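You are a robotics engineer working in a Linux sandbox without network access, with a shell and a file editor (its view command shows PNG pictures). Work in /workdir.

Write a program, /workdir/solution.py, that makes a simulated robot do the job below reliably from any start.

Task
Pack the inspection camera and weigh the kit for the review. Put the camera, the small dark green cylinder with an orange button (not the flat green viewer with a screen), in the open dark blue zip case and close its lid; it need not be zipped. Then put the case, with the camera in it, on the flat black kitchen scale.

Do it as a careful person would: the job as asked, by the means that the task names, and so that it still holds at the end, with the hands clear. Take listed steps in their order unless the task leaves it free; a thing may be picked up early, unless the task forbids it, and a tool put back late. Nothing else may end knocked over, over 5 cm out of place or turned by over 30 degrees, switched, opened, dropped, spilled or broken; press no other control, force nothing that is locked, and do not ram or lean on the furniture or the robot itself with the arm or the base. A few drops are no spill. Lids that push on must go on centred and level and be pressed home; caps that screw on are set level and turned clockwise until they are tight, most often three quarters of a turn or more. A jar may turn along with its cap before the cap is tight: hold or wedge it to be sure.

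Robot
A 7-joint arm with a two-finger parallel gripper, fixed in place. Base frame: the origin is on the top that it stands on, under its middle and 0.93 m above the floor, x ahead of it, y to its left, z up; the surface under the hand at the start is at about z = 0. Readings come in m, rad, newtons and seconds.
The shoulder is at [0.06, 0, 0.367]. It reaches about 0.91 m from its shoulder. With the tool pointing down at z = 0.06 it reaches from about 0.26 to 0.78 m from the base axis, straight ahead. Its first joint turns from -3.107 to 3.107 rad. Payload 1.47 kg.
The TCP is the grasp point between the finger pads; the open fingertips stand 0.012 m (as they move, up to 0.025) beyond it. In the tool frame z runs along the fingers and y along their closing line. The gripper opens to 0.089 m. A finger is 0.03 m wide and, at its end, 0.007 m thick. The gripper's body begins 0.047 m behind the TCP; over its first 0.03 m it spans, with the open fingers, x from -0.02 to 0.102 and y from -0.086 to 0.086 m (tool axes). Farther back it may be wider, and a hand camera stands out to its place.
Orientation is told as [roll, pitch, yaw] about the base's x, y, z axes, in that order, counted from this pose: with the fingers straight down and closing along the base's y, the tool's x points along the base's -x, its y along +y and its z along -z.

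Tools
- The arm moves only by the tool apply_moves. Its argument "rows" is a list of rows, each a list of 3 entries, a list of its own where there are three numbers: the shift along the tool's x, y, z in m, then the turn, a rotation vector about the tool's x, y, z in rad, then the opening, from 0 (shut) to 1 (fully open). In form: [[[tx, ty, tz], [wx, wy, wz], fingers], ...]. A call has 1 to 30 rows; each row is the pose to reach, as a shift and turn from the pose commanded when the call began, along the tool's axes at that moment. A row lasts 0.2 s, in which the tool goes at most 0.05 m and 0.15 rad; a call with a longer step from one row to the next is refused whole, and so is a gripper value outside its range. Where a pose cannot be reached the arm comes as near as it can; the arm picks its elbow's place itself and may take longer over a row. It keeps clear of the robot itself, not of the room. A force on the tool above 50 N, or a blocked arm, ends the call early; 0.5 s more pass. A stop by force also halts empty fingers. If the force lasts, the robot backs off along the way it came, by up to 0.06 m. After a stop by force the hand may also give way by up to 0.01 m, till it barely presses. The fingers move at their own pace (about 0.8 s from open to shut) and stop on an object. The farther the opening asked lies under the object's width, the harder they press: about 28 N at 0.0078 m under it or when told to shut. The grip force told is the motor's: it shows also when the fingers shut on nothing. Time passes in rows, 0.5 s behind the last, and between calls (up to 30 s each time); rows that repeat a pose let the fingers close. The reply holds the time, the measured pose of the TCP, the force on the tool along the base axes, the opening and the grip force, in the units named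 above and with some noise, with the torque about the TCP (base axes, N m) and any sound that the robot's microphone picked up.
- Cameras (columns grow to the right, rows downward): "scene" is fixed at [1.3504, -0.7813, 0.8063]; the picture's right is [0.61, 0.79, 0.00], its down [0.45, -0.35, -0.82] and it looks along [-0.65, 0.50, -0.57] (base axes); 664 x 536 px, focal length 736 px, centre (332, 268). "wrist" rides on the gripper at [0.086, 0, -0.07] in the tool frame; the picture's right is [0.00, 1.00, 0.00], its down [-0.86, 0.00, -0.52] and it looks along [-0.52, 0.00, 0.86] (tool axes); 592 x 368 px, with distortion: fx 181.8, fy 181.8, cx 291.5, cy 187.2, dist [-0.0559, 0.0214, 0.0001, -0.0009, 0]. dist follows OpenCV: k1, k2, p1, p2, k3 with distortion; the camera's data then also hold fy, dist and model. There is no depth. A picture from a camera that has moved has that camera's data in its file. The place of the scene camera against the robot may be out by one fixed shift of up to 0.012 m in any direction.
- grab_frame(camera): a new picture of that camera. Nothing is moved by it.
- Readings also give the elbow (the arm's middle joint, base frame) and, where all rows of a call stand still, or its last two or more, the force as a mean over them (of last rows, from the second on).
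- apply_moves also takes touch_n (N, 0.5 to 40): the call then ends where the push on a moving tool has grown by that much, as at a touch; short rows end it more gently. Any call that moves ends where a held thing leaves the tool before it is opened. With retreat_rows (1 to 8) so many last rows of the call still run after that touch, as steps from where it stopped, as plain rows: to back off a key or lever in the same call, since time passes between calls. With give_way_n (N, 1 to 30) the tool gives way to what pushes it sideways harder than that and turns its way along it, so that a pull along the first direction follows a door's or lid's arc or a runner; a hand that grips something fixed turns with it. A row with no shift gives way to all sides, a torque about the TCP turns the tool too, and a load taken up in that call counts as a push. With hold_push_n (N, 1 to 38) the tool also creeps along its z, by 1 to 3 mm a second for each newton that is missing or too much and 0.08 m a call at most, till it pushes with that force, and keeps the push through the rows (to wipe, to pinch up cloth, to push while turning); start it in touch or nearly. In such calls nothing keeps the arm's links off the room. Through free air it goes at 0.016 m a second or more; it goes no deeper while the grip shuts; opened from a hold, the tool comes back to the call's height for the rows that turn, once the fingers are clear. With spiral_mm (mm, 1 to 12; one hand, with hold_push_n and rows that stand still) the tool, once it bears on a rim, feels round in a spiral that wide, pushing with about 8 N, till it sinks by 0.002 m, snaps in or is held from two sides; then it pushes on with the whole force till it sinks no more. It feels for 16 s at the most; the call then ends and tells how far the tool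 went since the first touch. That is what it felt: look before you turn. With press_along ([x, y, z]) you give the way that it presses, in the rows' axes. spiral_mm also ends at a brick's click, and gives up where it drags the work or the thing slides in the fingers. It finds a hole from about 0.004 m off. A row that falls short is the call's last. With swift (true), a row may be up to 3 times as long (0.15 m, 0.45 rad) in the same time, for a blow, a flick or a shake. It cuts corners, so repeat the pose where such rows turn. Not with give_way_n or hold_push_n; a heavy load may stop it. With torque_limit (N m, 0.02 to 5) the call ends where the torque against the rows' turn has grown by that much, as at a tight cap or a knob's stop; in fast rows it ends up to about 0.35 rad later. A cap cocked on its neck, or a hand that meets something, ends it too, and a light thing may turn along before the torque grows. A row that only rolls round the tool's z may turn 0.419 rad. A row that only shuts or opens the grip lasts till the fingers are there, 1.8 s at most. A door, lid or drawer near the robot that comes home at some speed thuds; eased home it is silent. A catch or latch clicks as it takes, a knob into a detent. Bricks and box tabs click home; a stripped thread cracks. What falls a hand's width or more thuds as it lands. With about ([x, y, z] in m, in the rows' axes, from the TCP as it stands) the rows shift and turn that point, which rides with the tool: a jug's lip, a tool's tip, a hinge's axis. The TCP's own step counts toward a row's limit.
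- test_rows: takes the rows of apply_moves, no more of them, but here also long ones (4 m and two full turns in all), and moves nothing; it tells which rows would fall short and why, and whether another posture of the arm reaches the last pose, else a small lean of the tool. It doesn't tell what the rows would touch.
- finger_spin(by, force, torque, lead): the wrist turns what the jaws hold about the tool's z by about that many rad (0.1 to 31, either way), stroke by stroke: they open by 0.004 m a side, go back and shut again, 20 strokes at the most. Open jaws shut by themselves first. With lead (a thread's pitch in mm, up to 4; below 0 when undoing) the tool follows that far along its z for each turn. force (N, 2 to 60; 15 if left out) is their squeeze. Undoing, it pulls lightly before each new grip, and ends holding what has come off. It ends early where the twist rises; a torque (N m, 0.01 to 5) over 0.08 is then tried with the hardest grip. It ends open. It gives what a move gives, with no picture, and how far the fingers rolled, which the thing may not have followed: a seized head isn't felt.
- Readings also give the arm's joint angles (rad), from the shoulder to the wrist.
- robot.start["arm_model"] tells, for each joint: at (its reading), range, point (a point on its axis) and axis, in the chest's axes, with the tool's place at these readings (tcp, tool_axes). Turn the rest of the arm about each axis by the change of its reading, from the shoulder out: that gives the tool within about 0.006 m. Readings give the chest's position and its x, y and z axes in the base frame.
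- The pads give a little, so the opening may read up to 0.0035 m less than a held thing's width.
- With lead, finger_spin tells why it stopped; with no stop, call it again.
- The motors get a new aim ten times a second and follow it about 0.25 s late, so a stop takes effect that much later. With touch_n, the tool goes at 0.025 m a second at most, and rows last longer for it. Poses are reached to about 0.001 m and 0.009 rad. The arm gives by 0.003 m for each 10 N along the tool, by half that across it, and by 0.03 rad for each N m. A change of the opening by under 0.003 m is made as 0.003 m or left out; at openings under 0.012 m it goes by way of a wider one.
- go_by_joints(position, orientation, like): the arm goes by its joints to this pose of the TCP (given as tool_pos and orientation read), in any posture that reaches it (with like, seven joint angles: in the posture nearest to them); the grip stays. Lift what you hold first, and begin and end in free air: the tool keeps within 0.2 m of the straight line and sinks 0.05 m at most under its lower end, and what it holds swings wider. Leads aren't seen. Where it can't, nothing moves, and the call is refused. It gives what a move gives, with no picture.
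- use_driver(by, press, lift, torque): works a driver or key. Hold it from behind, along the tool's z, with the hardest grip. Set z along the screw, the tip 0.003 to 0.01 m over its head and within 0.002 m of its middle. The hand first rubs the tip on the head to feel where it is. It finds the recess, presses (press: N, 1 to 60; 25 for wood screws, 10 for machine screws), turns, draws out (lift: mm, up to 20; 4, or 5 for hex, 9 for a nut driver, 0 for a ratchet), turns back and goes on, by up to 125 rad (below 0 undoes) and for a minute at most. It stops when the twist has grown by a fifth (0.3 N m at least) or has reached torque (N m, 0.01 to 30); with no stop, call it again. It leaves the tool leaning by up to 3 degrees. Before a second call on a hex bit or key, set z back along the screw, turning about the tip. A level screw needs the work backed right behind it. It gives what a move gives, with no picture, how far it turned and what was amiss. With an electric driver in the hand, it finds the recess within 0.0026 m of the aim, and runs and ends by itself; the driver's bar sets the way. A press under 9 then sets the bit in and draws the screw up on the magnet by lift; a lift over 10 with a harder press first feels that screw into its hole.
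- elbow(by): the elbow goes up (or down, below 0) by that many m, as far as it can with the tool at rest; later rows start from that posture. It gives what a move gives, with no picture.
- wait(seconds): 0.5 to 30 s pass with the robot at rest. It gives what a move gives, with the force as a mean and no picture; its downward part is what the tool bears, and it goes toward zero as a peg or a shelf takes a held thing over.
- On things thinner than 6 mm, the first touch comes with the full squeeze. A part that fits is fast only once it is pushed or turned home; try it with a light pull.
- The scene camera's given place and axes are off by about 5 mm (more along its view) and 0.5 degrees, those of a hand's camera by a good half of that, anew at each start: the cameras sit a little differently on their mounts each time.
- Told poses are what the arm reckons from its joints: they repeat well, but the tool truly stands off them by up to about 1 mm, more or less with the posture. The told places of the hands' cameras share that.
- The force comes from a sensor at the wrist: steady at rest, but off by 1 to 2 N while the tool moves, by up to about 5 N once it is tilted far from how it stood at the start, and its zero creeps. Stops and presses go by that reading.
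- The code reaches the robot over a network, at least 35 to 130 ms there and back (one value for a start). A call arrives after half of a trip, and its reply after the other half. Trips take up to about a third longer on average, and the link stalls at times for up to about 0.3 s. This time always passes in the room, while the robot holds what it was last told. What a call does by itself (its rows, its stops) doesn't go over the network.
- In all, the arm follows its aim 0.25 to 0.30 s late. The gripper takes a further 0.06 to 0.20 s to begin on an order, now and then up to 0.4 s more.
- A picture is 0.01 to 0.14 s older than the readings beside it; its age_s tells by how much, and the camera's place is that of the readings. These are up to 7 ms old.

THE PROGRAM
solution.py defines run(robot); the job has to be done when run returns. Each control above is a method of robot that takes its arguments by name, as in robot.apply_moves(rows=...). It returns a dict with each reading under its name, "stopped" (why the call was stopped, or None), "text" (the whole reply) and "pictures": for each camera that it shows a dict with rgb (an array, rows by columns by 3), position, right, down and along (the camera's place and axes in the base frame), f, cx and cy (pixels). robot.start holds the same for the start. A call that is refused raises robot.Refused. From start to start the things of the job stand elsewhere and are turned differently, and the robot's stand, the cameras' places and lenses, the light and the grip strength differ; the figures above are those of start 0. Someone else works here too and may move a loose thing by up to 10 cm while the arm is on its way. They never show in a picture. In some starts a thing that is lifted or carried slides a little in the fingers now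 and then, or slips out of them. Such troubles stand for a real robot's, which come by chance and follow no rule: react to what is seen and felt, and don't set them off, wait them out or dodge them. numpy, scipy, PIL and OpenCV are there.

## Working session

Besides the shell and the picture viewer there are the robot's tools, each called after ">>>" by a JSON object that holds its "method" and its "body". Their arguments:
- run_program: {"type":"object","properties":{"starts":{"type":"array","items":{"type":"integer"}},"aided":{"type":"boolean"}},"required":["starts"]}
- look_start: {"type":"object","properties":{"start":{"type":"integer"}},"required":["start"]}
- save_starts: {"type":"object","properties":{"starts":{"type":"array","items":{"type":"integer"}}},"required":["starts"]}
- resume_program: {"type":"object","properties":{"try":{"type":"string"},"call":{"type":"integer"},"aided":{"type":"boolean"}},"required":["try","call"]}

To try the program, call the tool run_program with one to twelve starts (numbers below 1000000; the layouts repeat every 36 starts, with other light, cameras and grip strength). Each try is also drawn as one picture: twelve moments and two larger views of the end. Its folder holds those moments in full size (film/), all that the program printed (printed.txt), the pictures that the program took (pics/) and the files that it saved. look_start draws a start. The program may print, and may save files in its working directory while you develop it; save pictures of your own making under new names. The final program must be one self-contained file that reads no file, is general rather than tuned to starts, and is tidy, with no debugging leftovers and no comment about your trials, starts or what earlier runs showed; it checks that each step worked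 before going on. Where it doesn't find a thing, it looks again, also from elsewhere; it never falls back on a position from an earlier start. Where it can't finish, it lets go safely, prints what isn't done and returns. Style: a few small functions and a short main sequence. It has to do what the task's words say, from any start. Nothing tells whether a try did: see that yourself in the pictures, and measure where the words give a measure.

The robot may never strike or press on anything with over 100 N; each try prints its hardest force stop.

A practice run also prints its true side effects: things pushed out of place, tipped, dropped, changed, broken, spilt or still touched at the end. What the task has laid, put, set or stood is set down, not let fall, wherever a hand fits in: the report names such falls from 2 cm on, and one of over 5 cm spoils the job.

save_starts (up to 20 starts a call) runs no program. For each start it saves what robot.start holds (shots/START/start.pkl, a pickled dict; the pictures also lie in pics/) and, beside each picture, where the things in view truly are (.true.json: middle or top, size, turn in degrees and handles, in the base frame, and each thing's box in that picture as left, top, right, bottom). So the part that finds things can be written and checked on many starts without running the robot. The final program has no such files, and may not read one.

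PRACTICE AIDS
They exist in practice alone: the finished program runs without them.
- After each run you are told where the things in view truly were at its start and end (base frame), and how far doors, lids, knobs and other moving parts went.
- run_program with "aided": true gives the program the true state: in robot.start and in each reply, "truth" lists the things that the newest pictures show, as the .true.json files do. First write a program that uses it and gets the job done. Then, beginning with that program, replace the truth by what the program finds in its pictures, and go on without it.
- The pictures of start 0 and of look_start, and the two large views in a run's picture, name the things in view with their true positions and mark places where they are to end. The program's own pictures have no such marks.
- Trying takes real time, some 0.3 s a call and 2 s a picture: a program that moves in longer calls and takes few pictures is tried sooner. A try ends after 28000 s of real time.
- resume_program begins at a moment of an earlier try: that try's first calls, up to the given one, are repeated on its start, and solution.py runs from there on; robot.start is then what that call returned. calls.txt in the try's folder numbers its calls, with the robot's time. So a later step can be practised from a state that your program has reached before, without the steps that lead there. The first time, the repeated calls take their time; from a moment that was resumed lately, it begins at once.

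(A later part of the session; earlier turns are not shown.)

```bash
cd /workdir; sed -n 1,520p solution.py
```

```text
"""Packs the inspection camera in its zip case, closes the lid and puts the case on the kitchen scale.

Things are found with the hand camera, by fitting their outlines and colours to its pictures.
Lengths are in metres, angles in radians, poses are 4 x 4 matrices in the base frame.
"""
import copy
import itertools
from collections import namedtuple
from contextlib import suppress

import cv2
import numpy as np
from scipy.spatial.transform import Rotation

DEG = np.pi / 180
X, Y, Z = np.eye(3)
FULL_OPEN = 0.0888
CAMERA_RADIUS = 0.013
CASE_HALF = np.array([0.0415, 0.074])  # the case's x runs from its hinge to its front
CASE_CORNER = 0.024
CASE_TOP = 0.04
SHELL = 0.019  # depth of the tray and of the lid
TRAY_FLOOR = 0.005
HINGE = np.array([-0.0426, 0.0, 0.02])
LID_OPEN = 115 * DEG
SCALE_HALF = np.array([0.075, 0.09])
SCALE_TOP = 0.018
SCALE_BUTTON = (0.049, -0.068, SCALE_TOP)
SCALE_DISPLAY = (0.0, -0.065, SCALE_TOP)
CARRY_HEIGHT = 0.04  # of the case's bottom: over the scale and small things, yet no way to fall
WOOD = np.array([0.85, 0.67, 0.49], np.float32)
FIRST_LOOKS = [(0.4, 0.1), (0.62, -0.38), (0.72, 0.0)]
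MORE_LOOKS = [(0.4, -0.5), (0.4, -0.2), (0.65, -0.2), (0.58, 0.22), (0.35, 0.35)]


class Trouble(Exception):
    """A step did not work out."""


# Geometry

def shift(x=0.0, y=0.0, z=0.0):
    pose = np.eye(4)
    pose[:3, 3] = x, y, z
    return pose


def turn(axis, angle):
    pose = np.eye(4)
    pose[:3, :3] = cv2.Rodrigues(np.asarray(axis, float) * angle)[0]
    return pose


def aim(yaw, pitch=0.0, roll=0.0):
    """The fingers pointing down, then leant; a positive pitch swings them toward the hand camera's side."""
    return turn(Z, yaw) @ turn(X, roll) @ turn(Y, pitch + np.pi)


def apply(pose, points):
    return np.asarray(points) @ pose[:3, :3].T + pose[:3, 3]


def apply_each(frames, points):
    return np.reshape(points, (-1, 3)) @ frames[:, :3, :3].transpose(0, 2, 1) + frames[:, None, :3, 3]


def frames_of(places, z):
    """Level frames at height z for rows of (x, y, yaw, ...)."""
    frames = np.tile(shift(z=z), (len(places), 1, 1))
    frames[:, :3, :3] = Rotation.from_rotvec(np.outer(places[:, 2], Z)).as_matrix()
    frames[:, :2, 3] = places[:, :2]
    return frames


def rotvec(pose):
    return Rotation.from_matrix(pose[:3, :3]).as_rotvec()


def difference(start, end):
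    """The shift and the rotation vector that lead from one pose to another."""
    return end[:3, 3] - start[:3, 3], rotvec(end @ np.linalg.inv(start))


def apart(start, end):
    """The distance between two poses, a radian counting as 0.1 m."""
    way, spin = difference(start, end)
    return np.linalg.norm(np.r_[way, 0.1 * spin])


def in_steps(start, poses, length, angle):
    path = []
    for pose in poses:
        way, spin = difference(start, pose)
        count = int(max(np.linalg.norm(way) / length, np.linalg.norm(spin) / angle)) + 1
        for part in np.arange(1, count + 1) / count:
            path.append(shift(*(start[:3, 3] + part * way)) @ turn(spin, part) @ shift(*-start[:3, 3]) @ start)
        start = pose
    return path


def raised(pose, height):
    return shift(z=max(0, height - pose[2, 3])) @ pose


def drawn_in(pose, height):
    """The pose moved into the free air over the middle of the table."""
    pose = raised(pose, height)
    pose[:2, 3] *= min(1, 0.62 / np.hypot(*pose[:2, 3]))
    return pose


def patch(half_x, half_y, x=0.0, y=0.0, z=0.0, count=5):
    span = np.linspace(-1, 1, count)
    return np.array([(x + u * half_x, y + v * half_y, z) for u in span for v in span])


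def lid_frame(angle):
    return shift(*HINGE) @ turn(Y, -angle) @ shift(-HINGE[0])


def slant(angle=0.0):
    return shift(z=CAMERA_RADIUS) @ turn(Y, angle) @ shift(z=-CAMERA_RADIUS)


def tipped(angles):
    """The case tipped about its x and y, with its lowest edge on the table."""
    lean = turn(np.r_[angles, 0], 1)
    return shift(z=np.abs(lean[2, :2]) @ (CASE_HALF - 0.008)) @ lean


def outside_case(points):
    """How far points, given in the frame of the tray or the lid, lie outside its rounded outline."""
    beyond = np.maximum(np.abs(points[..., :2]) - CASE_HALF + CASE_CORNER, 0)
    return np.hypot(beyond[..., 0], beyond[..., 1]) - CASE_CORNER


# The hand and the arm

def tip_length(opening):
    return np.interp(opening, [0, 0.027, 0.044, 0.067, 0.089], [0.0244, 0.025, 0.0237, 0.0195, 0.012])


def hand_balls(pose, opening):
    """Balls (centres, radii) that stand for the hand; the first five are its camera, body and wrist."""
    tip, half = tip_length(opening), opening / 2
    balls = [(0.093, 0, -0.082, 0.022), (-0.04, 0, -0.12, 0.028), (0, 0, -0.13, 0.048),
             (0, 0, -0.19, 0.045), (0, 0, -0.25, 0.05)]
    for side in (-1, 1):
        balls += [(x, side * (half + 0.0035), tip - back, 0.0035)
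                  for x in (-0.0115, 0.0115) for back in (0.0035, 0.012, 0.02, 0.028)]
        balls += [(0, side * (half + 0.01), tip - 0.045, 0.016), (0, side * (half + 0.027), tip - 0.08, 0.016),
                  (0, side * 0.028, -0.08, 0.025)]
    balls = np.array(balls)
    return apply(pose, balls[:, :3]), balls[:, 3]


def gap_to_lid(lid, pose, opening):
    centres, radii = hand_balls(np.linalg.inv(lid) @ pose, opening)
    side, face = outside_case(centres), np.abs(centres[:, 2] - SHELL / 2) - SHELL / 2
    return np.min(np.hypot(np.maximum(side, 0), np.maximum(face, 0)) + np.minimum(np.maximum(side, face), 0) - radii)


def overhang(poses, opening):
    """How far the hand reaches into the air high over the table's far side, where the microphone hangs."""
    centres, radii = (np.concatenate(part) for part in zip(*(hand_balls(pose, opening) for pose in poses)))
    return max(0.0, np.max(np.minimum(np.hypot(*centres[:, :2].T) - 0.77, centres[:, 2] - 0.19) + radii))


class Arm:
    def __init__(self, robot):
        self.robot, self.now, self.grip = robot, robot.start, 1.0
        self.held = None  # corners of the thing in the fingers, in the tool frame
        self.width, self.trail = 0.0, []  # its width, and its way from the last place where it can be put down
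        model, chest = robot.start["arm_model"], np.array(robot.start["chest position"])
        self.at, self.limits = np.array(model["at"]), np.array(model["range"])
        self.points, self.axes = np.array(model["point"]) + chest, np.array(model["axis"])
        self.home = shift(*(model["tcp"] + chest))
        self.home[:3, :3] = np.array(model["tool_axes"]).T

    @property
    def pose(self):
        pose = shift(*self.now["tool_pos"])
        pose[:3, :3] = Rotation.from_euler("xyz", self.now["orientation"]).as_matrix()
        return pose @ aim(0)

    def forward(self, joints):
        """The tool's pose and the Jacobian."""
        chain, points, axes = np.eye(4), [], []
        for point, axis, angle in zip(self.points, self.axes, joints - self.at):
            points.append(apply(chain, point))
            axes.append(chain[:3, :3] @ axis)
            chain = chain @ shift(*point) @ turn(axis, angle) @ shift(*-point)
        pose = chain @ self.home
        return pose, np.hstack([np.cross(axes, pose[:3, 3] - points), axes]).T

    def inverse(self, pose, seed=None):
        """Joint angles with the elbow up and well inside their limits, or None."""
        if seed is None:
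            bearing = np.arctan2(pose[1, 3], pose[0, 3] - self.points[0, 0])
            spin = (bearing - np.arctan2(pose[1, 1], pose[0, 1]) + 2.5 * np.pi) % (2 * np.pi) - np.pi
            seed = [bearing, 0.6, 0, 1.7, 0, 0.9, spin]
        joints = np.array(seed, float)
        for _ in range(30):
            reached, jacobian = self.forward(joints)
            error = np.concatenate(difference(reached, pose))
            if np.linalg.norm(error) < 1e-3:
                free = np.all((joints > self.limits[:, 0] + 0.15) & (joints < self.limits[:, 1] - 0.15))
                return joints if free and joints[3] > 0.7 else None
            jacobian[:, 2] *= 0.2
            step = jacobian.T @ np.linalg.solve(jacobian @ jacobian.T + 1e-4 * np.eye(6), error)
            step[2] *= 0.2
            joints += step * min(1, 0.5 / np.abs(step).max())
        return None

    def reaches(self, poses):
        joints = None
        for pose in [poses[0]] + in_steps(poses[0], poses[1:], 0.2, 0.7):
            joints = self.inverse(pose, joints)
            if joints is None:
                return False
        return True

    def cheapest(self, options):
        """Of options (cost, poses, ...), the cheapest that the arm can go to and follow, without its cost."""
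        for _, poses, *rest in sorted(options, key=lambda option: option[0]):
            if self.reaches([drawn_in(poses[0], 0.2), *poses]):
                return poses, *rest
        raise Trouble("the place is out of reach")

    def move(self, *poses, step=0.04, touch=None):
        """Goes straight from pose to pose. Tells whether a touch of `touch` newtons ended the move."""
        path = in_steps(self.pose, poses, step, 0.11)
        stops = {"touch_n": touch} if touch else {}
        for first in range(0, len(path), 30):
            steps = np.linalg.inv(self.pose) @ np.array(path[first:first + 30])
            rows = [[pose[:3, 3].tolist(), rotvec(pose).tolist(), self.grip] for pose in steps]
            self.now = self.robot.apply_moves(rows=rows, **stops)
            stopped = self.now["stopped"] or ""
            if self.held is not None and ("left the tool" in stopped or self.now["opening"] < self.width - 0.012):
                self.held = None
                raise Trouble("the thing slipped out of the fingers")
            if stopped and touch:
                return True
            if stopped:
                raise Trouble("the arm was stopped")
        if apart(self.pose, poses[-1]) > 0.01:
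            raise Trouble("the arm fell short")
        if self.held is not None:
            self.trail += poses
        return False

    def jaws(self, opening):
        self.grip = float(np.clip(opening / FULL_OPEN, 0, 1))
        self.now = self.robot.apply_moves(rows=[[[0, 0, 0], [0, 0, 0], self.grip]])

    def take(self, frame, half, width):
        """Shuts the fingers on a thing that fills a box about this frame."""
        self.jaws(0)
        self.width = self.now["opening"]
        if abs(self.width - width) > 0.005:
            self.jaws(min(self.width + 0.02, FULL_OPEN))
            raise Trouble("the fingers did not get hold of the thing")
        self.held = apply(np.linalg.inv(self.pose) @ frame, list(itertools.product(*((-h, h) for h in half))))
        self.trail = [self.pose]

    def lower(self, pose):
        """Lowers the held thing till it bears on something; tells whether that was where the pose says."""
        touched = self.move(shift(z=-0.008) @ pose, step=0.004, touch=3.5)
        return touched and self.pose[2, 3] < pose[2, 3] + 0.016

    def let_go(self):
        self.held = None
        self.jaws(self.now["opening"] + 0.014)
        self.move(self.pose @ shift(z=-0.04), step=0.01)
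        self.move(self.pose @ shift(z=-0.03))

    def back_off(self):
        """Puts a held thing down where its trail begins, or else where it is, and draws the hand back."""
        with suppress(Trouble, self.robot.Refused):
            if self.held is not None and self.trail[1:]:
                self.move(*self.trail[:0:-1], step=0.025)
        with suppress(Trouble, self.robot.Refused):
            if self.held is not None:
                self.lower(shift(z=self.trail[0][2, 3] - self.pose[2, 3] - SCALE_TOP) @ self.pose)
        with suppress(Trouble, self.robot.Refused):
            self.let_go()

    def travel(self, pose):
        """Goes to a pose over the things on the table; a held thing is kept level and low."""
        here = self.pose
        if apart(here, pose) < 0.03:
            return self.move(pose)
        height = 0.2 if self.held is None else 0.135
        start, end = drawn_in(here, height), drawn_in(pose, height)
        joints = self.inverse(end)
        if joints is None:
            raise Trouble("the place is out of reach")
        self.move(raised(here, 0.135), start)
        if self.held is None:
            angles = Rotation.from_matrix((end @ aim(0))[:3, :3]).as_euler("xyz")
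            self.now = self.robot.go_by_joints(position=end[:3, 3].tolist(), orientation=angles.tolist(),
                                               like=joints.tolist())
        else:
            middle = self.forward((joints + self.now["joint angles"]) / 2)[0]
            middle[:3, 3] = (start[:3, 3] + end[:3, 3]) / 2
            self.move(middle, end)
        return self.move(raised(pose, 0.135), pose)


# Pictures

def ramp(value, low, high):
    return np.clip((value - low) / (high - low), 0, 1)


class View:
    """A picture of the hand camera, undistorted, white-balanced on the wood and turned into colour cues."""

    def __init__(self, picture, pose, opening, held, mount=(0, 0, 0)):
        self.pose = pose
        self.eye = picture["position"] + pose[:3, :3] @ mount
        lens = np.array([[picture["f"], 0, picture["cx"]], [0, picture["fy"], picture["cy"]], [0, 0, 1]])
        self.projection = lens @ np.array([picture["right"], picture["down"], picture["along"]])
        rgb = cv2.GaussianBlur(picture["rgb"].astype(np.float32) / 255, (0, 0), 0.6)
        distortion = np.array(picture["dist"], float)
        maps = cv2.initUndistortRectifyMap(lens, distortion, None, lens, rgb.shape[1::-1], cv2.CV_32FC1)
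        rgb = cv2.remap(rgb, *maps, cv2.INTER_LINEAR, borderMode=cv2.BORDER_REPLICATE)
        colours = rgb[:300].reshape(-1, 3)
        warmth = colours[:, 0] - colours[:, 2]
        self.rgb = rgb * WOOD / np.median(colours[warmth >= 0.6 * np.percentile(warmth, 95)], axis=0)
        r, g, b = self.rgb.transpose(2, 0, 1)
        green = g - np.maximum(r, b)
        wood = ramp((r - b) / (r + 0.1), 0.18, 0.28)
        cues = {
            "wood": wood,
            "clutter": cv2.morphologyEx((1 - wood) * ramp(g, 0.7, 0.6), cv2.MORPH_OPEN, np.ones((5, 5))),
            "warm": (r - 0.88 * b) / 0.08,
            "not navy": np.maximum((r - 0.95 * b) / (0.02 + 0.1 * b), (r - 0.6) / 0.1),
            "not green": -green / 0.025,
            "green": ramp(green, 0, 0.02),
            "navy": ramp(b - np.maximum(r, g), -0.02, 0) * ramp(r, 0.42, 0.3),
            "black": ramp(np.abs(r - b) - 0.2 * r, 0.04, 0.01) * ramp(r, 0.9, 0.7),
            "display": ramp(green, -0.03, 0) * ramp(g, 0.3, 0.45),
            "white line": ramp(cv2.morphologyEx(b, cv2.MORPH_TOPHAT, np.ones((7, 7))), 0.08, 0.2),
        }
        hand = self.hand_mask(opening, held)
        self.cues = {name: np.where(hand, np.float32("nan"), cue) for name, cue in cues.items()}

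    def hand_mask(self, opening, held):
        half, tip = opening / 2, tip_length(opening)
        finger = [(x, half + y, tip + z) for x in (-0.018, 0.018)
                  for y, z in ((-0.003, 0.001), (0.01, 0.001), (-0.003, -0.06), (0.045, -0.06))]
        mask = np.zeros(self.rgb.shape[:2], np.uint8)
        mask[305:] = 1
        for part in [finger, np.multiply(finger, (1, -1, 1))] + ([] if held is None else [held]):
            corners = np.clip(self.pixels(apply(self.pose, part)), -5000, 5000)
            cv2.fillConvexPoly(mask, cv2.convexHull(corners.astype(np.int32)), 1)
        return mask > 0

    def pixels(self, points):
        rays = (points - self.eye) @ self.projection.T
        return (rays[..., :2] / np.maximum(rays[..., 2:], 1e-3)).astype(np.float32)

    def sample(self, cue, frames, points):
        """The cue at the points of each frame; NaN where they are out of sight."""
        pixels = self.pixels(apply_each(frames, points))
        values = cv2.remap(self.cues[cue], pixels, None, cv2.INTER_LINEAR, borderValue=np.nan)
        return values.reshape(len(frames), *points.shape[:-1])

    def edge(self, cue, frames, rings, blur):
        """The contrast across a body's outline, point by point, between `blur` inside and outside of it."""
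        outer, inner = (self.sample(cue, frames, rings(grow)).max(axis=1) for grow in (blur, -blur))
        return np.tanh((outer - inner) * min(1, blur / 0.004))

    def in_line(self, halves, frames, rings):
        """Which points of an outline have one half of the case before or behind them."""
        back = np.linalg.inv(halves)
        points, eye = apply_each(back @ frames, rings), apply_each(back, self.eye)
        slope = (points - eye) / (points[..., 2:] - eye[..., 2:] + 1e-9)
        covered = np.any([outside_case(eye + slope * (z - eye[..., 2:])) < 0 for z in (0.003, SHELL)], axis=0)
        return covered.reshape(len(frames), *rings.shape[:-1]).all(axis=1)


def share(views, cue, frames, points, unseen=0.3):
    """For each frame, the mean of a cue over those of its points that are in sight."""
    values = np.hstack([view.sample(cue, frames, points) for view in views])
    return (np.nansum(values, axis=1) + 0.5 * unseen) / (np.isfinite(values).sum(axis=1) + 0.5)


def climb(score, guess, units, reach):
    """Pattern search from coarse to fine; score(guesses, blur) rates many guesses at once."""
    stencil = np.array(list(itertools.product((0, -1, 1), repeat=len(guess)))) * units
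    while reach > 0.0003:
        for _ in range(10):
            guesses = guess + 0.5 * reach * stencil
            best = np.argmax(score(guesses, max(reach, 0.0015)))
            guess = guesses[best]
            if best == 0:
                break
        reach /= 2
    return guess


def finger_outline(grow):
    corners = np.array([(0.0155, 0.0514, -0.0047), (0.0155, 0.0514, 0.0093), (0.0155, 0.0444, 0.0093),
                        (-0.0145, 0.0444, 0.0093), (-0.0145, 0.0444, -0.0227)])
    corners += 0.6 * grow * np.array([(0, 1, 0), (0.7, 1, 0.7), (0.7, -1, 0.7), (0, -1, 0), (0, -1, 0)])
    line = np.vstack([np.linspace(a, b, 10)[2:-2] for a, b in zip(corners, corners[1:])])
    return np.vstack([line, line * (1, -1, 1)])[None]


def mount_error(views):
    """How far the hand camera sits off its told place (tool axes), from the outline of the open fingers."""
    view = copy.copy(views[0])
    view.cues = {"bright": np.max([other.rgb[..., 0] for other in views], axis=0) / 0.25}

    def score(errors, blur):
        hands = np.array([view.pose @ shift(*-error) for error in errors])
        return np.nansum(view.edge("bright", hands, finger_outline, blur), axis=1)

    grid = 0.002 * np.array(list(itertools.product(range(-4, 5), repeat=3)))
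    return climb(score, grid[np.argmax(score(grid, 0.003))], np.ones(3), 0.003)


def sag(first, later, case):
    """How far the held case has slid in the fingers since the first picture, going by the lettering on its lid."""
    slides = list(itertools.product((0, -0.001, 0.001), [0], np.r_[0:25, -8:0] * -0.001))
    frames = np.array([case @ shift(*slide) for slide in slides])
    lid = first.pixels(apply_each(frames, patch(0.01, 0.03, z=CASE_TOP, count=45)))
    marks = []
    for red in (first.rgb[:310, :, 0], later.rgb[:310, :, 0]):
        detail = np.log((red + 0.05) / (cv2.GaussianBlur(red, (0, 0), 3) + 0.05))
        values = cv2.remap(detail, lid, None, cv2.INTER_LINEAR)
        marks.append(values / (np.linalg.norm(values, axis=1, keepdims=True) + 1e-6))
    return abs(slides[np.argmax(marks[1] @ marks[0][0])][2])


# What the things look like: each model gives the contrasts along its outline and how well its colours match

def slab(half, corner, profile, count=48):
    """A rounded box as level rings, one for each (height, inset). Returns rings(grow)."""
    arc = np.linspace(0, 2 * np.pi, 401) + 0.001
    normal = np.stack([np.cos(arc), np.sin(arc)], 1)
    rim = np.sign(normal) * (np.array(half) - corner) + corner * normal
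    length = np.r_[0, np.cumsum(np.linalg.norm(np.diff(rim, axis=0), axis=1))]
    at = (np.arange(count) + 0.5) / count * length[-1]
    rim, normal = (np.stack([np.interp(at, length, column) for column in curve.T], 1) for curve in (rim, normal))
    middle = np.mean([height for height, _ in profile])
    rings = np.array([np.c_[rim - inset * normal, np.full(count, height)] for height, inset in profile])
    outward = np.array([np.c_[normal, np.full(count, 0.5 * np.sign(height - middle))] for height, _ in profile])
    return lambda grow: rings + grow * outward


def barrel(half_length, corner, sides, count):
    """A lying cylinder as rings that arch over its top (side 1) or under it (side -1) at the ends."""
    level = slab((half_length, CAMERA_RADIUS), corner, [(CAMERA_RADIUS, 0)], count)
    arch = np.sqrt(np.maximum(0, CAMERA_RADIUS ** 2 - level(0)[..., 1:2] ** 2)) * Z
    return lambda grow: level(grow) + np.reshape(sides, (-1, 1, 1)) * arch


TRAY_RINGS = slab(CASE_HALF, CASE_CORNER, [(0, 0.004), (0.005, 0), (SHELL, 0)])
LID_RINGS = slab(CASE_HALF, CASE_CORNER, [(0, 0), (0.015, 0), (0.02, 0.004)])
SHUT_RINGS = slab(CASE_HALF + (0.0007, 0), CASE_CORNER, [(0, 0.004), (0.005, 0), (0.035, 0), (CASE_TOP, 0.004)])
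SCALE_RINGS = slab(SCALE_HALF, 0.02, [(0.002, 0), (SCALE_TOP, 0)])
SLEEVE_RINGS = barrel(0.023, 0.004, [1], 24)
BODY_RINGS = barrel(0.034, 0.006, [1, -1], 32)


def open_case_model(views, frames, places, blur):
    angles, which = np.unique(places[:, 3], return_inverse=True)
    lids = frames @ np.array([lid_frame(angle) for angle in angles])[which]
    edges = []
    for view, (own, other, rings) in itertools.product(views, ((frames, lids, TRAY_RINGS), (lids, frames, LID_RINGS))):
        inside = view.in_line(other, own, rings(blur)) | (rings(0)[1, :, 0] < -0.036)
        edges.append(np.where(inside, np.nan, view.edge("not navy", own, rings, blur)))
    return edges, np.mean([share(views, "navy", half, patch(0.028, 0.055, z=0.01)) for half in (frames, lids)], axis=0)


def shut_case_model(views, frames, places, blur):
    edges = [view.edge("not navy", frames @ shift(-0.0007), SHUT_RINGS, blur) for view in views]
    return edges, share(views, "navy", frames, patch(0.032, 0.06, z=CASE_TOP))


def tipped_case_model(views, frames, places, blur):
    return shut_case_model(views, frames @ np.array([tipped(place[3:]) for place in places]), places, blur)


def scale_model(views, frames, places, blur):
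    plate = share(views, "black", frames, patch(0.065, 0.06, 0, 0.02, SCALE_TOP, 7))
    display = share(views, "display", frames, patch(0.022, 0.008, *SCALE_DISPLAY))
    return [view.edge("warm", frames, SCALE_RINGS, blur) for view in views], plate * (0.65 + 0.35 * display)


def facing(view, frames):
    """Frames of the camera, rolled about its axis till their tops face the eye."""
    axes = frames @ shift(z=CAMERA_RADIUS)
    side = np.cross(view.eye - axes[:, :3, 3], axes[:, :3, 0])
    axes[:, :3, 1] = side / np.linalg.norm(side, axis=1, keepdims=True)
    axes[:, :3, 2] = np.cross(axes[:, :3, 0], axes[:, :3, 1])
    return axes @ shift(z=-CAMERA_RADIUS)


def sleeve_model(views, frames, places, blur):
    """The camera's green middle part, which shows against the dark tray too."""
    green = share(views, "green", frames, patch(0.019, 0.008, z=0.022, count=7))
    front, back, left, right = (share(views, "green", frames, patch(0.004, 0.004, x, y, 0.018, 3))
                                for x, y in ((0.035, 0), (-0.035, 0), (0, 0.022), (0, -0.022)))
    edges = [view.edge("not green", facing(view, frames), SLEEVE_RINGS, min(blur, 0.005)) for view in views]
    return edges, ramp(green, 0, 0.4) * ramp(np.max([front, back, (left + right) / 2], axis=0), 0.9, 0.2)


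def camera_model(views, frames, places, blur):
    edges, colour = sleeve_model(views, frames, places, blur)
    return edges + [view.edge("warm", frames, BODY_RINGS, min(blur, 0.005)) for view in views], colour


def propped_model(views, frames, places, blur):
    """The camera at a slant, with one end on the tray's rim."""
    angles, which = np.unique(places[:, 3], return_inverse=True)
    return sleeve_model(views, frames @ np.array([slant(angle) for angle in angles])[which], places, blur)
```

```bash
cd /workdir; sed -n 520,1100p solution.py
```

```text
    return sleeve_model(views, frames @ np.array([slant(angle) for angle in angles])[which], places, blur)


# Places are tried on a `grid` where the `cue` has this `fill`; `turn` is in rad per m of a step of the fit;
# a sure fit has this `contrast`.
Kind = namedtuple("Kind", "name model cue fill grid turn symmetric contrast")
CAMERA = Kind("camera", camera_model, "green", 0.12, 0.005, 40, True, 0.6)
SLEEVE = Kind("camera", sleeve_model, "green", 0.12, 0.005, 40, True, 0.55)
PROPPED = Kind("camera", propped_model, "green", 0.12, 0.005, 40, False, 0.55)
OPEN_CASE = Kind("case", open_case_model, "navy", 0.35, 0.01, 15, False, 0.68)
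SHUT_CASE = Kind("case", shut_case_model, "navy", 0.35, 0.01, 15, True, 0.68)
TIPPED_CASE = Kind("case", tipped_case_model, "navy", 0.35, 0.01, 15, False, 0.68)
SCALE = Kind("scale", scale_model, "black", 0.35, 0.012, 12, False, 0.68)


class Fit:
    """A thing's place (x, y, yaw and, if it has one, its lid's angle or its tilt) on a surface at height z."""

    def __init__(self, views, kind, guess, z, reach, angle_free=True):
        units = np.r_[1, 1, kind.turn, np.full(len(guess) - 3, kind.turn * angle_free)]
        self.kind, self.z, self.views = kind, z, views
        self.place = climb(lambda places, blur: rate(views, kind, places, z, blur)[0], guess, units, reach)
        self.contrast, self.colour, self.seen = (r[0] for r in rate(views, kind, self.place[None], z, 0.004))
        self.score = self.contrast * self.colour

    @property
    def frame(self):
        level = frames_of(self.place[None], self.z)[0]
        return level @ tipped(self.place[3:]) if self.kind is TIPPED_CASE else level

    @property
    def sure(self):
        return self.contrast > self.kind.contrast and self.colour > 0.55 and self.seen > 0.4


def rate(views, kind, places, z, blur):
    """For each place: the outline's mean contrast, the match in colour and how many outlines are in sight."""
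    edges, colour = kind.model(views, frames_of(places, z), places, blur)
    edges = np.hstack(edges)
    seen = np.isfinite(edges).sum(axis=1)
    return (np.nansum(edges, axis=1) + 0.3 * 6) / (seen + 6), colour, seen * len(views) / edges.shape[1]


def search(views, kind, near=(0, 0), radius=0.88, z=0.0, angles=((),)):
    """The best sure fit of a kind of thing within a circle, or None."""
    def in_batches(rating, rows):
        return np.concatenate([rating(part) for part in np.array_split(rows, len(rows) // 2000 + 1)])

    span = np.arange(-radius, radius, kind.grid)
    spots = np.stack(np.meshgrid(span + near[0], span + near[1], 0), axis=-1).reshape(-1, 3)
    spots = spots[(np.hypot(*(spots[:, :2] - near[:2]).T) < radius) & (spots[:, 0] > 0.1)]
    probe = patch(0.01, 0.01, z=0.02, count=4)
    fills = in_batches(lambda part: share(views, kind.cue, frames_of(part, z), probe, unseen=0), spots)
    spots = spots[fills > kind.fill]
    if not len(spots):
        return None
    yaws = np.arange(0, 180 if kind.symmetric else 360, 12) * DEG
    places = np.array([(x, y, yaw, *angle) for x, y, _ in spots for yaw in yaws for angle in angles])
    scores = in_batches(lambda part: np.prod(rate(views, kind, part, z, kind.grid)[:2], axis=0), places)
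    fits = []
    for _ in range(8):
        guess = places[np.argmax(scores)]
        off = places - guess
        scores[(np.hypot(off[:, 0], off[:, 1]) < 0.025) & (np.cos(off[:, 2]) > 0.85)] = -1
        fits.append(Fit(views, kind, guess, z, kind.grid, angle_free=len(views) > 1))
    return best_of(fit for fit in fits if fit.sure)


def best_of(fits):
    return max(filter(None, fits), key=lambda fit: fit.score, default=None)


# Plans: each weighs ways of holding the hand and takes the best that the arm can reach

def plan_look(arm, spot):
    """A pose that shows a spot from above and from another side than the present one."""
    here, options = arm.pose, []
    for yaw, pitch in itertools.product(range(0, 360, 30), (0, 15, 30)):
        pose = shift(*spot[:2], 0.02) @ aim(yaw * DEG, pitch * DEG) @ shift(-0.04, 0, -0.22)
        baseline = np.linalg.norm((apply(pose, (0.086, 0, -0.07)) - apply(here, (0.086, 0, -0.07)))[:2])
        cost = 3 * apart(here, pose) + pitch / 60 + 200 * overhang([pose], FULL_OPEN) + 30 * max(0, 0.1 - baseline)
        options.append((cost, [pose]))
    return arm.cheapest(options)[0][0]


def plan_pick(arm, camera, case, pitch):
    """A low grip round the camera's middle, clear of the lid."""
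    options, lid = [], case.frame @ lid_frame(case.place[3])
    for yaw, lean in itertools.product((0, 180), (0, 10, 20, 30, 40)):
        pose = camera.frame @ shift(z=CAMERA_RADIUS) @ aim(yaw * DEG, lean * DEG) @ shift(z=-0.0145 - lean * 0.0002)
        poses = [pose @ shift(z=-0.08), pose]
        gap = min(gap_to_lid(lid, p, 0.048) for p in poses)
        cost = abs(lean - pitch) + pose[:2, 2] @ pose[:2, 3] + 200 * overhang(poses, 0.048)
        if gap > 0:
            options.append((cost + 3000 * max(0, 0.008 - gap), poses, lean))
    return arm.cheapest(options)


def plan_fingers(camera, blocked):
    """How far to shift the grip so that the fingers meet bare table, and miss the buttons if these face sideways."""
    places = np.array(list(itertools.product(np.arange(-3, 4) * 0.01, np.arange(-6, 7) * 0.0015, [0])))
    lying = camera.frame @ slant(*camera.place[3:])
    frames = lying @ frames_of(places, 0)
    tips = np.vstack([patch(0.02, 0.006, y=y, count=12) for y in (-0.029, 0.029)])
    costs = (30 * share(camera.views, "clutter", frames, tips) - 15 * share(camera.views, "wood", frames, tips)
             + (places[:, 0] / 0.03) ** 2 + (places[:, 1] / 0.012) ** 2)
    top = patch(0.022, 0.002, z=2 * CAMERA_RADIUS, count=20)
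    if not any(np.any(view.sample("wood", lying[None], top) > 0.8) for view in camera.views):  # no orange
        costs += 3 * (np.abs(places[:, 0]) < 0.025) + share(camera.views, "wood", frames, top * 0.5)
    for spot in blocked:
        costs += 3 * (np.linalg.norm(frames[:, :3, 3] - spot, axis=1) < 0.008)
    return frames[np.argmin(costs), :3, 3] - lying[:3, 3]


def plan_drop(arm, case, pitch=None, aside=(0, 0, 0)):
    """Lays the camera along the tray, clear of the lid; it stays level if the pitch is that of the pick."""
    options, lid = [], case.frame @ lid_frame(case.place[3])
    for yaw, lean, roll, along in itertools.product((90, -90), (0, 10, 20), (0, -10, 10), (0, -0.012, 0.012)):
        pose = (case.frame @ shift(0.003, along, TRAY_FLOOR + CAMERA_RADIUS)
                @ aim(yaw * DEG, lean * DEG, roll * DEG) @ shift(z=-0.016) @ shift(*aside))
        poses = [pose @ shift(z=-0.08), pose]
        gap = min(gap_to_lid(lid, p, 0.04) for p in poses)
        cost = (lean / 10 if pitch is None else abs(lean - pitch) / 2) + abs(roll) / 4 + abs(along) * 100
        options.append((cost + 200 * overhang(poses, 0.04) + 500 * max(0, 0.008 - gap), poses, lean))
    return arm.cheapest(options)


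def on_lid(case, angle, lean, along, opening):
    """The pose in which the hindmost fingertip just touches the outside of the lid at this angle."""
    lid, pose = case @ lid_frame(angle), case @ lean
    tip = np.array([0, -np.sign(lean[0, 1]) * opening / 2, tip_length(opening)])
    spot = [np.interp(angle / DEG, [0, 60, 115], [0.008, 0.018, 0.026]), along, SHELL]
    pose[:3, 3] = apply(lid, spot) - pose[:3, :3] @ tip
    for _ in range(8):
        pose[:3, 3] += lid[:3, 2] * max(0, -gap_to_lid(lid, pose, opening))
    return pose


def plan_push(arm, case):
    """Comes down behind the lid and follows its arc until it is shut."""
    options, frame = [], case.frame
    near = -np.sign(frame[:2, 1] @ frame[:2, 3])
    for opening, forward, sideways, spin, along in itertools.product(
            (0, FULL_OPEN), (0, 6, 12), (0, 15, 30, 45), (90, 270), (0, 0.03)):
        lean = turn(Y, forward * DEG) @ turn(X, -near * sideways * DEG) @ aim(spin * DEG)
        arc = [on_lid(frame, angle, lean, near * along, opening) for angle in np.linspace(case.place[3], 0, 9)]
        behind = shift(*(0.012 * (frame @ lid_frame(case.place[3]))[:3, 2])) @ arc[0]
        poses = [shift(z=0.045) @ behind, behind, *arc]
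        centres, radii = hand_balls(arc[-1], opening)
        low = min(centres[:5, 2] - radii[:5])
        cost = forward / 3 + sideways / 15 + along * 60 + opening * 5 + (overhang(poses, opening) / 0.015) ** 2
        options.append((cost + 30 * max(0, 0.1 - low) + 300 * max(0, 0.05 - low), poses, opening))
    return arm.cheapest(options)


def beyond_plate(frame):
    """How far the points of the case's outline lie outside the scale, for the case's frame on the scale."""
    return np.max(np.abs(apply(frame, TRAY_RINGS(0))[..., :2]) - SCALE_HALF, axis=-1)


def spots_on_scale(scale):
    """Frames for the case, with costs: near the middle, within the plate, off the button, the display and any lead."""
    yaws = np.arange(0, 360, 15) * DEG
    places = np.array(list(itertools.product(np.arange(-3, 4) * 0.007, np.arange(-2, 4) * 0.007, yaws)))
    local = frames_of(places, SCALE_TOP)
    back = np.linalg.inv(local)
    plate = patch(0.072, 0.087, z=SCALE_TOP, count=80)
    plate = plate[(np.abs(plate[:, 0]) > 0.033) | (np.abs(plate[:, 1]) < 0.05)]  # without display and lettering
    white = np.nan_to_num([view.sample("white line", scale.frame[None], plate)[0] for view in scale.views]).mean(axis=0)
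    lead = (outside_case(apply_each(back, plate[white > 0.2])) < 0.005) @ white[white > 0.2]
    button = outside_case(apply_each(back, SCALE_BUTTON))[:, 0]
    display = np.mean(outside_case(apply_each(back, patch(0.026, 0.012, *SCALE_DISPLAY))) < 0, axis=1)
    beyond = np.array([beyond_plate(frame).max() for frame in local])
    costs = ((places[:, 0] ** 2 + places[:, 1] ** 2) / 0.02 ** 2 + 4 * display + 0.2 * np.maximum(0, lead - 5)
             + 2000 * np.maximum(0, 0.022 - button) + 250 * np.maximum(0, beyond - 0.003))
    best = [k for yaw in yaws for k in sorted(np.flatnonzero(places[:, 2] == yaw), key=costs.item)[:4]]
    return [(costs[k], scale.frame @ local[k]) for k in best]


def plan_grip(arm, case, scale):
    """A grip across the shut case, right down beside the tray, and a spot on the scale that it can reach."""
    options, spots = [], spots_on_scale(scale)
    for yaw, pitch, along in itertools.product((90, -90), (0, 10, 20, 30, 40), (0, -0.015, 0.015)):
        grip = shift(0, along, 0.002 + 0.015 * np.sin(pitch * DEG)) @ aim(yaw * DEG, pitch * DEG) @ shift(z=-0.014)
        poses = [case.frame @ grip @ shift(z=-0.064), case.frame @ grip]
        if not arm.reaches(poses):
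            continue
        cost = (pitch / 15) ** 2 + abs(along) * 200 + 200 * overhang(poses, FULL_OPEN)
        for extra, goal in spots:
            spin = abs(difference(case.frame, goal)[1][2])
            placing = [shift(z=CARRY_HEIGHT) @ goal @ grip, goal @ grip]
            options.append((cost + extra + 0.5 * spin, poses + placing, goal))
    return arm.cheapest(options)


def ground(case, scale, frames):
    """For each frame of the case: the shares of its footprint that hold clutter, anything but wood, and the scale."""
    footprint = patch(*(CASE_HALF + 0.01), count=20)
    own, plate = (apply_each(np.linalg.inv(fit.frame) @ frames, footprint) for fit in (case, scale))
    on_scale = np.all(np.abs(plate[..., :2]) < SCALE_HALF + 0.008, axis=-1)
    table = (outside_case(own) > 0.015) & ~on_scale
    clutter, wood = ([view.sample(cue, frames, footprint) for view in scale.views] for cue in ("clutter", "wood"))
    clutter, wood = np.nan_to_num(clutter, nan=1).min(axis=0), np.nan_to_num(wood).max(axis=0)
    return np.mean([clutter * table, (1 - wood) * table, on_scale], axis=2)


def plan_carry(arm, case, scale, goal, grip):
    """Short legs over the barest part of the table. For each: the pose aloft, and that set down if there is room."""
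    way, spin = difference(case.frame, goal)
    parts = np.linspace(0, 1, int(apart(case.frame, goal) / 0.06) + 2)
    options = []
    for bow in np.arange(-2, 5) * 0.02:
        points = (case.place[:2] + np.outer(parts, way[:2])) * (1 - bow * np.sin(np.pi * parts))[:, None]
        frames = frames_of(np.c_[points, case.place[2] + parts * spin[2]], 0)
        clutter, covered, plate = ground(case, scale, frames)
        rests = [frame @ grip if taken < 0.012 else None for frame, taken in zip(frames, clutter + plate)]
        rests[0], rests[-1] = case.frame @ grip, goal @ grip
        cost = np.mean(20 * clutter + covered) + abs(bow - 0.04)
        options.append((cost, list(shift(z=CARRY_HEIGHT) @ frames @ grip), rests))
    return arm.cheapest(options)


def plan_press(arm, case):
    """The shut fingers over the middle of the lid, and on it."""
    options = []
    for yaw, pitch in itertools.product(range(0, 360, 30), (0, 15, 30)):
        top = case.frame @ shift(z=CASE_TOP + 0.015 * np.sin(pitch * DEG))
        pose = top @ aim(yaw * DEG, pitch * DEG) @ shift(z=-tip_length(0))
        cost = pitch / 15 + 5 * apart(arm.pose, pose) + 200 * overhang([pose], 0)
        options.append((cost, [shift(z=0.02) @ pose, pose]))
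    return arm.cheapest(options)[0]


# The job

class Job:
    def __init__(self, robot):
        self.robot, self.arm, self.mount = robot, Arm(robot), None
        self.fits = {}  # the newest fit of each thing, by its name
        self.spots = dict(zip(("camera", "scale", "case"), FIRST_LOOKS))  # where to look for them first
        self.blocked = []  # spots where the fingers met something beside the camera
        self.in_hand = None  # the name of the thing that was last taken up
        self.packed = self.pushed = self.shut = self.weighed = False

    def snap(self):
        picture = self.robot.grab_frame(camera="wrist")["pictures"]["wrist"]
        return picture, self.arm.pose, self.arm.now["opening"], self.arm.held

    def look(self):
        return [View(*self.snap(), self.mount)]

    def look_at(self, spots):
        self.arm.jaws(FULL_OPEN)
        shots = []
        for spot in spots:
            self.arm.travel(plan_look(self.arm, spot))
            shots.append(self.snap())
        if self.mount is None:
            self.mount = mount_error([View(*shot) for shot in shots])
        return [View(*shot, self.mount) for shot in shots]

    def note(self, fit):
        """Keeps a fit; a thing that looks the same from both ends keeps the heading that it had."""
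        old = self.fits.get(fit.kind.name)
        if old and fit.kind.symmetric:
            fit.place[2] += np.pi * np.round((old.place[2] - fit.place[2]) / np.pi)
        self.fits[fit.kind.name], self.spots[fit.kind.name] = fit, fit.place[:2]
        return fit

    def find_case(self, views, scale, *circle):
        """The case: open or, once the lid has been pushed, shut; on the table, on the scale or tipped on its edge."""
        if not self.pushed:
            return search(views, OPEN_CASE, *circle, angles=[(LID_OPEN,)])
        shut = best_of([search(views, SHUT_CASE, *circle), search(views, SHUT_CASE, scale.place, 0.08, SCALE_TOP)])
        if shut and self.on_scale(shut, scale):
            return shut
        if shut and beyond_plate(np.linalg.inv(scale.frame) @ shut.frame).min() < 0.005:
            return best_of([shut, Fit(views, TIPPED_CASE, np.r_[shut.place, 0, 0], 0.0, 0.012)])
        opened = search(views, OPEN_CASE, *circle, angles=[(LID_OPEN,), (LID_OPEN / 2,)])
        ajar = opened and opened.place[3] > 15 * DEG and opened.contrast > (shut.contrast + 0.02 if shut else 0.8)
        return opened if ajar else shut

    def in_tray(self, views, case):
        """The camera, if it seems to lie down in the open tray, clear of its rim."""
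        fit = search(views, SLEEVE, case.place, 0.07, case.z + TRAY_FLOOR)
        ends = fit and apply(np.linalg.inv(case.frame) @ fit.frame, [0.02 * X, -0.02 * X])
        return fit if fit and outside_case(ends).max() < -0.008 else None

    def find_camera(self, views, case):
        """The camera: in the tray, on the table or fallen onto the tray's rim."""
        lying = self.in_tray(views, case) or search(views, CAMERA)
        if lying and lying.score > 0.7:
            return lying
        return best_of([lying, search(views, PROPPED, case.place, 0.1, SHELL - 0.003, [(20 * DEG,)])])

    def on_scale(self, case, scale):
        offset = (np.linalg.inv(scale.frame) @ case.frame)[:2, 3]
        return case.z > 0 and np.all(np.abs(offset) < 0.035)

    def survey(self):
        """Finds the things anew, further afield if need be, and sees how far the job has got."""
        names = ("scale", "case", "case") if self.packed else ("camera", "scale", "case", "case")
        views = []
        for spots in ([self.spots[name] for name in names], MORE_LOOKS):
            views += self.look_at(spots)
            scale = search(views, SCALE)
            case = scale and self.find_case(views, scale)
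            if not case:
                continue
            scale, case = self.note(scale), self.note(case)
            self.shut = case.kind is not OPEN_CASE
            self.weighed = self.shut and self.on_scale(case, scale)
            if self.shut:
                return
            camera = self.find_camera(views, case)
            self.packed = bool(camera) and self.note(camera).kind is SLEEVE
            self.pushed = self.pushed and self.packed
            if camera:
                return
        raise Trouble("the camera, the case or the scale is not to be seen")

    def still_there(self, name, views):
        """Checks a thing's place in new pictures. If it is not there, searches round about."""
        old = self.fits[name]
        fit = Fit(views, old.kind, old.place, old.z, 0.008, angle_free=False)
        if fit.contrast > 0.6 and fit.colour > 0.25 and fit.seen > 0.12 and apart(old.frame, fit.frame) < 0.015:
            if fit.sure:
                self.note(fit)
            return True
        fit = search(views, old.kind, old.place, 0.14, old.z, [tuple(old.place[3:])])
        if not fit:
            raise Trouble(f"the {name} is no longer where it was")
        self.note(fit)
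        return False

    def approach(self, name, plan):
        """Goes to the first pose of a plan, until the thing is seen to have stayed put. Returns the plan."""
        for _ in range(3):
            before = self.fits[name].frame
            poses, *rest = plan()
            self.arm.travel(poses[0])
            if self.still_there(name, self.look()):
                return [self.fits[name].frame @ np.linalg.inv(before) @ pose for pose in poses], *rest
        raise Trouble(f"the {name} keeps moving")

    def pick_camera(self):
        """Returns the grip's pitch and how far it lies from the camera's middle (tool axes)."""
        arm = self.arm
        _, pitch = plan_drop(arm, self.fits["case"])
        arm.jaws(0.048)
        poses, pitch = self.approach("camera", lambda: plan_pick(arm, self.fits["camera"], self.fits["case"], pitch))
        camera = self.fits["camera"]
        aside = plan_fingers(camera, self.blocked)
        hover, grasp = shift(*aside) @ poses
        arm.move(hover, grasp @ shift(z=-0.035))
        if not self.still_there("camera", self.look()):
            raise Trouble("the camera has moved")
        if arm.move(grasp, step=0.005, touch=4) and apart(arm.pose, grasp) > 0.005:
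            self.blocked.append(camera.frame[:3, 3] + aside)
            raise Trouble("something is in the way of the fingers")
        self.in_hand = "camera"
        arm.take(camera.frame @ shift(z=CAMERA_RADIUS), (0.048, 0.015, 0.015), 2 * CAMERA_RADIUS)
        arm.move(hover, step=0.02)
        droop = 0.034 * abs(slant(*camera.place[3:])[2, 0])
        return pitch, (aside + droop * Z) @ grasp[:3, :3] * (1, 0, 1)

    def round_the_lid(self, hover):
        """From behind, goes to the tray by its nearer end, so that the camera is not carried over the lid."""
        arm, case, gate = self.arm, self.fits["case"].frame, raised(hover, 0.135)
        x, y, _ = apply(np.linalg.inv(case), arm.pose[:3, 3])
        gate[:2, 3] = apply(case, (-0.02, np.copysign(0.13, y), 0))[:2]
        if x < HINGE[0] and not overhang([gate], arm.width) and arm.reaches([drawn_in(gate, 0.135), gate, hover]):
            arm.travel(gate)
            arm.move(raised(hover, 0.135), hover)

    def pack(self):
        arm, grip = self.arm, self.pick_camera()
        self.round_the_lid(plan_drop(arm, self.fits["case"], *grip)[0][0])
        (hover, drop), _ = self.approach("case", lambda: plan_drop(arm, self.fits["case"], *grip))
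        arm.move(hover)
        if not arm.lower(drop):
            raise Trouble("the camera did not go into the tray")
        arm.let_go()
        views = self.look()
        self.packed = self.still_there("case", views) and bool(self.in_tray(views, self.fits["case"]))
        if not self.packed:
            raise Trouble("the camera is not to be seen in the tray")

    def close_lid(self):
        arm = self.arm
        poses, opening = self.approach("case", lambda: plan_push(arm, self.fits["case"]))
        arm.jaws(opening)
        self.pushed = True
        blocked = arm.move(*poses[:-1], step=0.006, touch=8)
        home = not blocked and arm.move(poses[-1], shift(z=-0.01) @ poses[-1], step=0.0015, touch=4)
        height = arm.pose[2, 3] - poses[-1][2, 3]
        arm.move(shift(z=0.05) @ arm.pose)
        if not home or height > 0.005:
            raise Trouble("the lid did not come home")

    def check_case(self):
        """Looks at the scale and the shut case from above."""
        views = self.look_at([self.spots["case"], self.spots["scale"]])
        scale = search(views, SCALE, self.spots["scale"], 0.15)
        case = scale and self.find_case(views, scale, self.spots["case"], 0.15)
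        if not case or case.kind is OPEN_CASE:
            raise Trouble("the shut case or the scale is not to be seen")
        self.shut, self.weighed = True, self.on_scale(self.note(case), self.note(scale))

    def grip_case(self, hover, grasp):
        arm, middle = self.arm, self.fits["case"].frame @ shift(z=CASE_TOP / 2)
        for side in (0, 0.003, -0.003):
            arm.move(hover @ shift(y=side, z=0.015))
            if not arm.move(grasp @ shift(y=side), step=0.004, touch=4) or arm.pose[2, 3] < grasp[2, 3] + 0.004:
                self.in_hand = "case"
                return arm.take(middle, (0.044, 0.075, 0.021), 2 * CASE_HALF[0])
        raise Trouble("the fingers do not go round the case")

    def weigh(self):
        """Carries the case leg by leg, watching it: with only the lid in the fingers, the tray would swing open."""
        arm, scale = self.arm, self.fits["scale"]
        (hover, grasp, *_), goal = self.approach("case", lambda: plan_grip(arm, self.fits["case"], scale))
        case = self.fits["case"]
        legs, rests = plan_carry(arm, case, scale, goal, np.linalg.inv(case.frame) @ grasp)
        self.grip_case(hover, grasp)
        first, = self.look()
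        for leg, rest in zip(legs, rests):
            arm.move(leg, step=0.03)
            view, = self.look()
            if np.nansum(view.sample("wood", scale.frame[None], patch(0.058, 0.073, z=SCALE_TOP, count=9))) > 8:
                raise Trouble("the scale has moved")
            if rest is not None:
                arm.trail = [rest, leg]
            if sag(first, view, case.frame) > 0.005:
                raise Trouble("the case is sliding in the fingers")
        if not arm.lower(rests[-1]):
            raise Trouble("the scale is not under the case")
        arm.let_go()
        self.spots["case"] = goal[:2, 3]

    def press_lid(self):
        """A light press sees the lid home; its height shows that the shut case stands on the scale."""
        arm, (hover, on) = self.arm, plan_press(self.arm, self.fits["case"])
        arm.jaws(0)
        arm.travel(hover)
        home = arm.lower(on) and abs(arm.pose[2, 3] - on[2, 3]) < 0.006
        arm.move(raised(hover, 0.135), drawn_in(hover, 0.22))
        if not home:
            raise Trouble("the lid is not at the height of a shut case on the scale")

    def work(self):
        self.survey()
        if not self.packed:
            self.pack()
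        if not self.shut:
            self.close_lid()
            self.check_case()
        if not self.weighed:
            self.weigh()
            self.check_case()
        if not self.weighed:
            raise Trouble("the case does not stand on the scale")
        self.press_lid()

    def recover(self):
        self.arm.back_off()
        if self.in_hand:
            self.spots[self.in_hand], self.in_hand = self.arm.pose[:2, 3], None


def run(robot):
    job = Job(robot)
    for _ in range(12):
        try:
            job.work()
            print("The camera is in the shut case, and the case is on the scale.")
            return
        except (Trouble, robot.Refused) as trouble:
            print(f"Trouble: {trouble}.")
            job.recover()
    steps = {"the camera is not in the case": job.packed, "the lid is not shut": job.shut,
             "the case is not on the scale": False}
    print("Not done:", "; ".join(words for words, done in steps.items() if not done))
```

View /workdir/runs/031_start237/film.png

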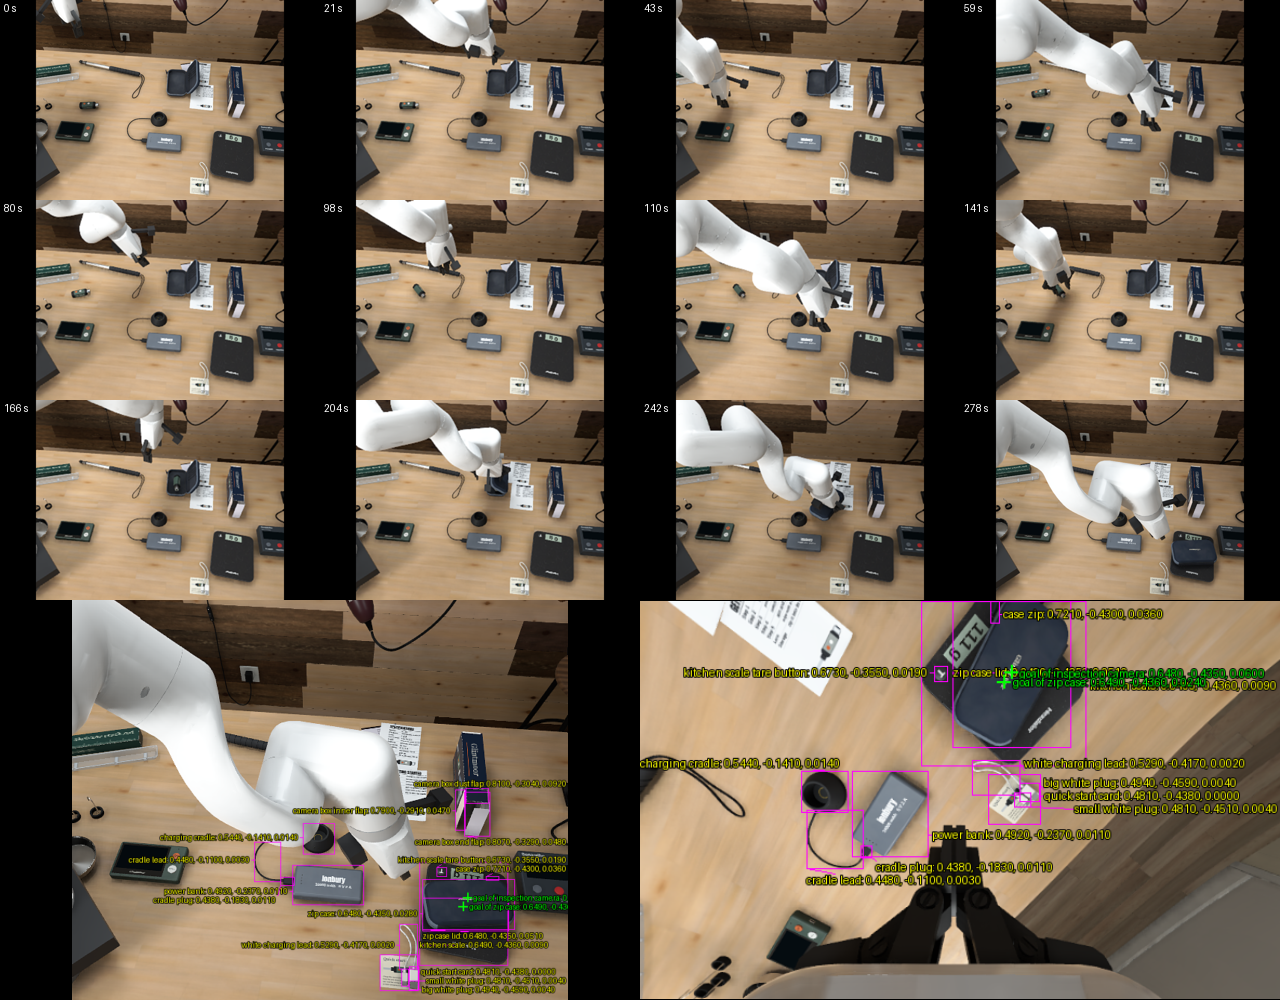

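```bash
cd /workdir; ls runs/031_start216/film; cat runs/031_start237/pics/111_wrist.json | head -c 900; echo; ls dev; python3 - <<'E'
import glob,cv2,numpy as np,os
tiles=[]
for d in sorted(glob.glob('runs/031_start*')):
    print(d, open(d+'/printed.txt').read().replace('\n',' | '), len(glob.glob(d+'/pics/*wrist.png')))
E
```

```text
00_0s.png
01_12s.png
02_23s.png
03_48s.png
04_64s.png
05_77s.png
06_91s.png
07_103s.png
08_115s.png
09_138s.png
10_155s.png
11_166s.png
{"position": [0.7408, 0.0179, 0.1828], "right": [0.7073, -0.6837, 0.1796], "down": [-0.6619, -0.5511, 0.5081], "along": [-0.2484, -0.4782, -0.8424], "f": 181.8, "cx": 291.5, "cy": 187.2, "fy": 181.8, "dist": [-0.0559, 0.0214, 0.0001, -0.0009, 0], "model": "radial", "age_s": 0.025}
a.png
aided.py
b.png
base.py
core.py
core_v1.py
core_v2.py
core_v3.py
core_v4.py
core_v5.py
data.py
drop.py
drop2.py
ed.py
fing.py
fing2.py
hand.py
mk.sh
mkd.sh
mkd2.sh
motion.py
pr.sh
sc0.png
sc1.png
sc2.png
sc3.png
sc4.png
sc5.png
sheet.py
sm.py
summ.py
t1.py
t10.py
t11.py
t12.py
t13.py
t14.py
t15.py
t16.py
t17.py
t18.py
t19.py
t2.py
t20.py
t21.py
t22.py
t23.py
t24.py
t25.py
t26.py
t27.py
t3.py
t4.py
t5.py
t6.py
t7.py
t8.py
t9.py
tri.py
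vis0.py
vision.py
wr0.png
wr1.png
wr2.png
wr3.png
wrap.py
runs/031_start216 The camera is in the shut case, and the case is on the scale. |  25
runs/031_start219 The camera is in the shut case, and the case is on the scale. |  24
runs/031_start222 The camera is in the shut case, and the case is on the scale. |  23
runs/031_start225 The camera is in the shut case, and the case is on the scale. |  24
runs/031_start228 The camera is in the shut case, and the case is on the scale. |  24
runs/031_start231 The camera is in the shut case, and the case is on the scale. |  24
runs/031_start234 The camera is in the shut case, and the case is on the scale. |  24
runs/031_start237 Trouble: the camera is no longer where it was. | Trouble: the thing slipped out of the fingers. | Trouble: the thing slipped out of the fingers. | The camera is in the shut case, and the case is on the scale. |  40
runs/031_start240 Trouble: the camera is no longer where it was. | The camera is in the shut case, and the case is on the scale. |  29
runs/031_start243 The camera is in the shut case, and the case is on the scale. |  23
runs/031_start246 The camera is in the shut case, and the case is on the scale. |  24
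runs/031_start249 Trouble: the camera is no longer where it was. | The camera is in the shut case, and the case is on the scale. |  32
```

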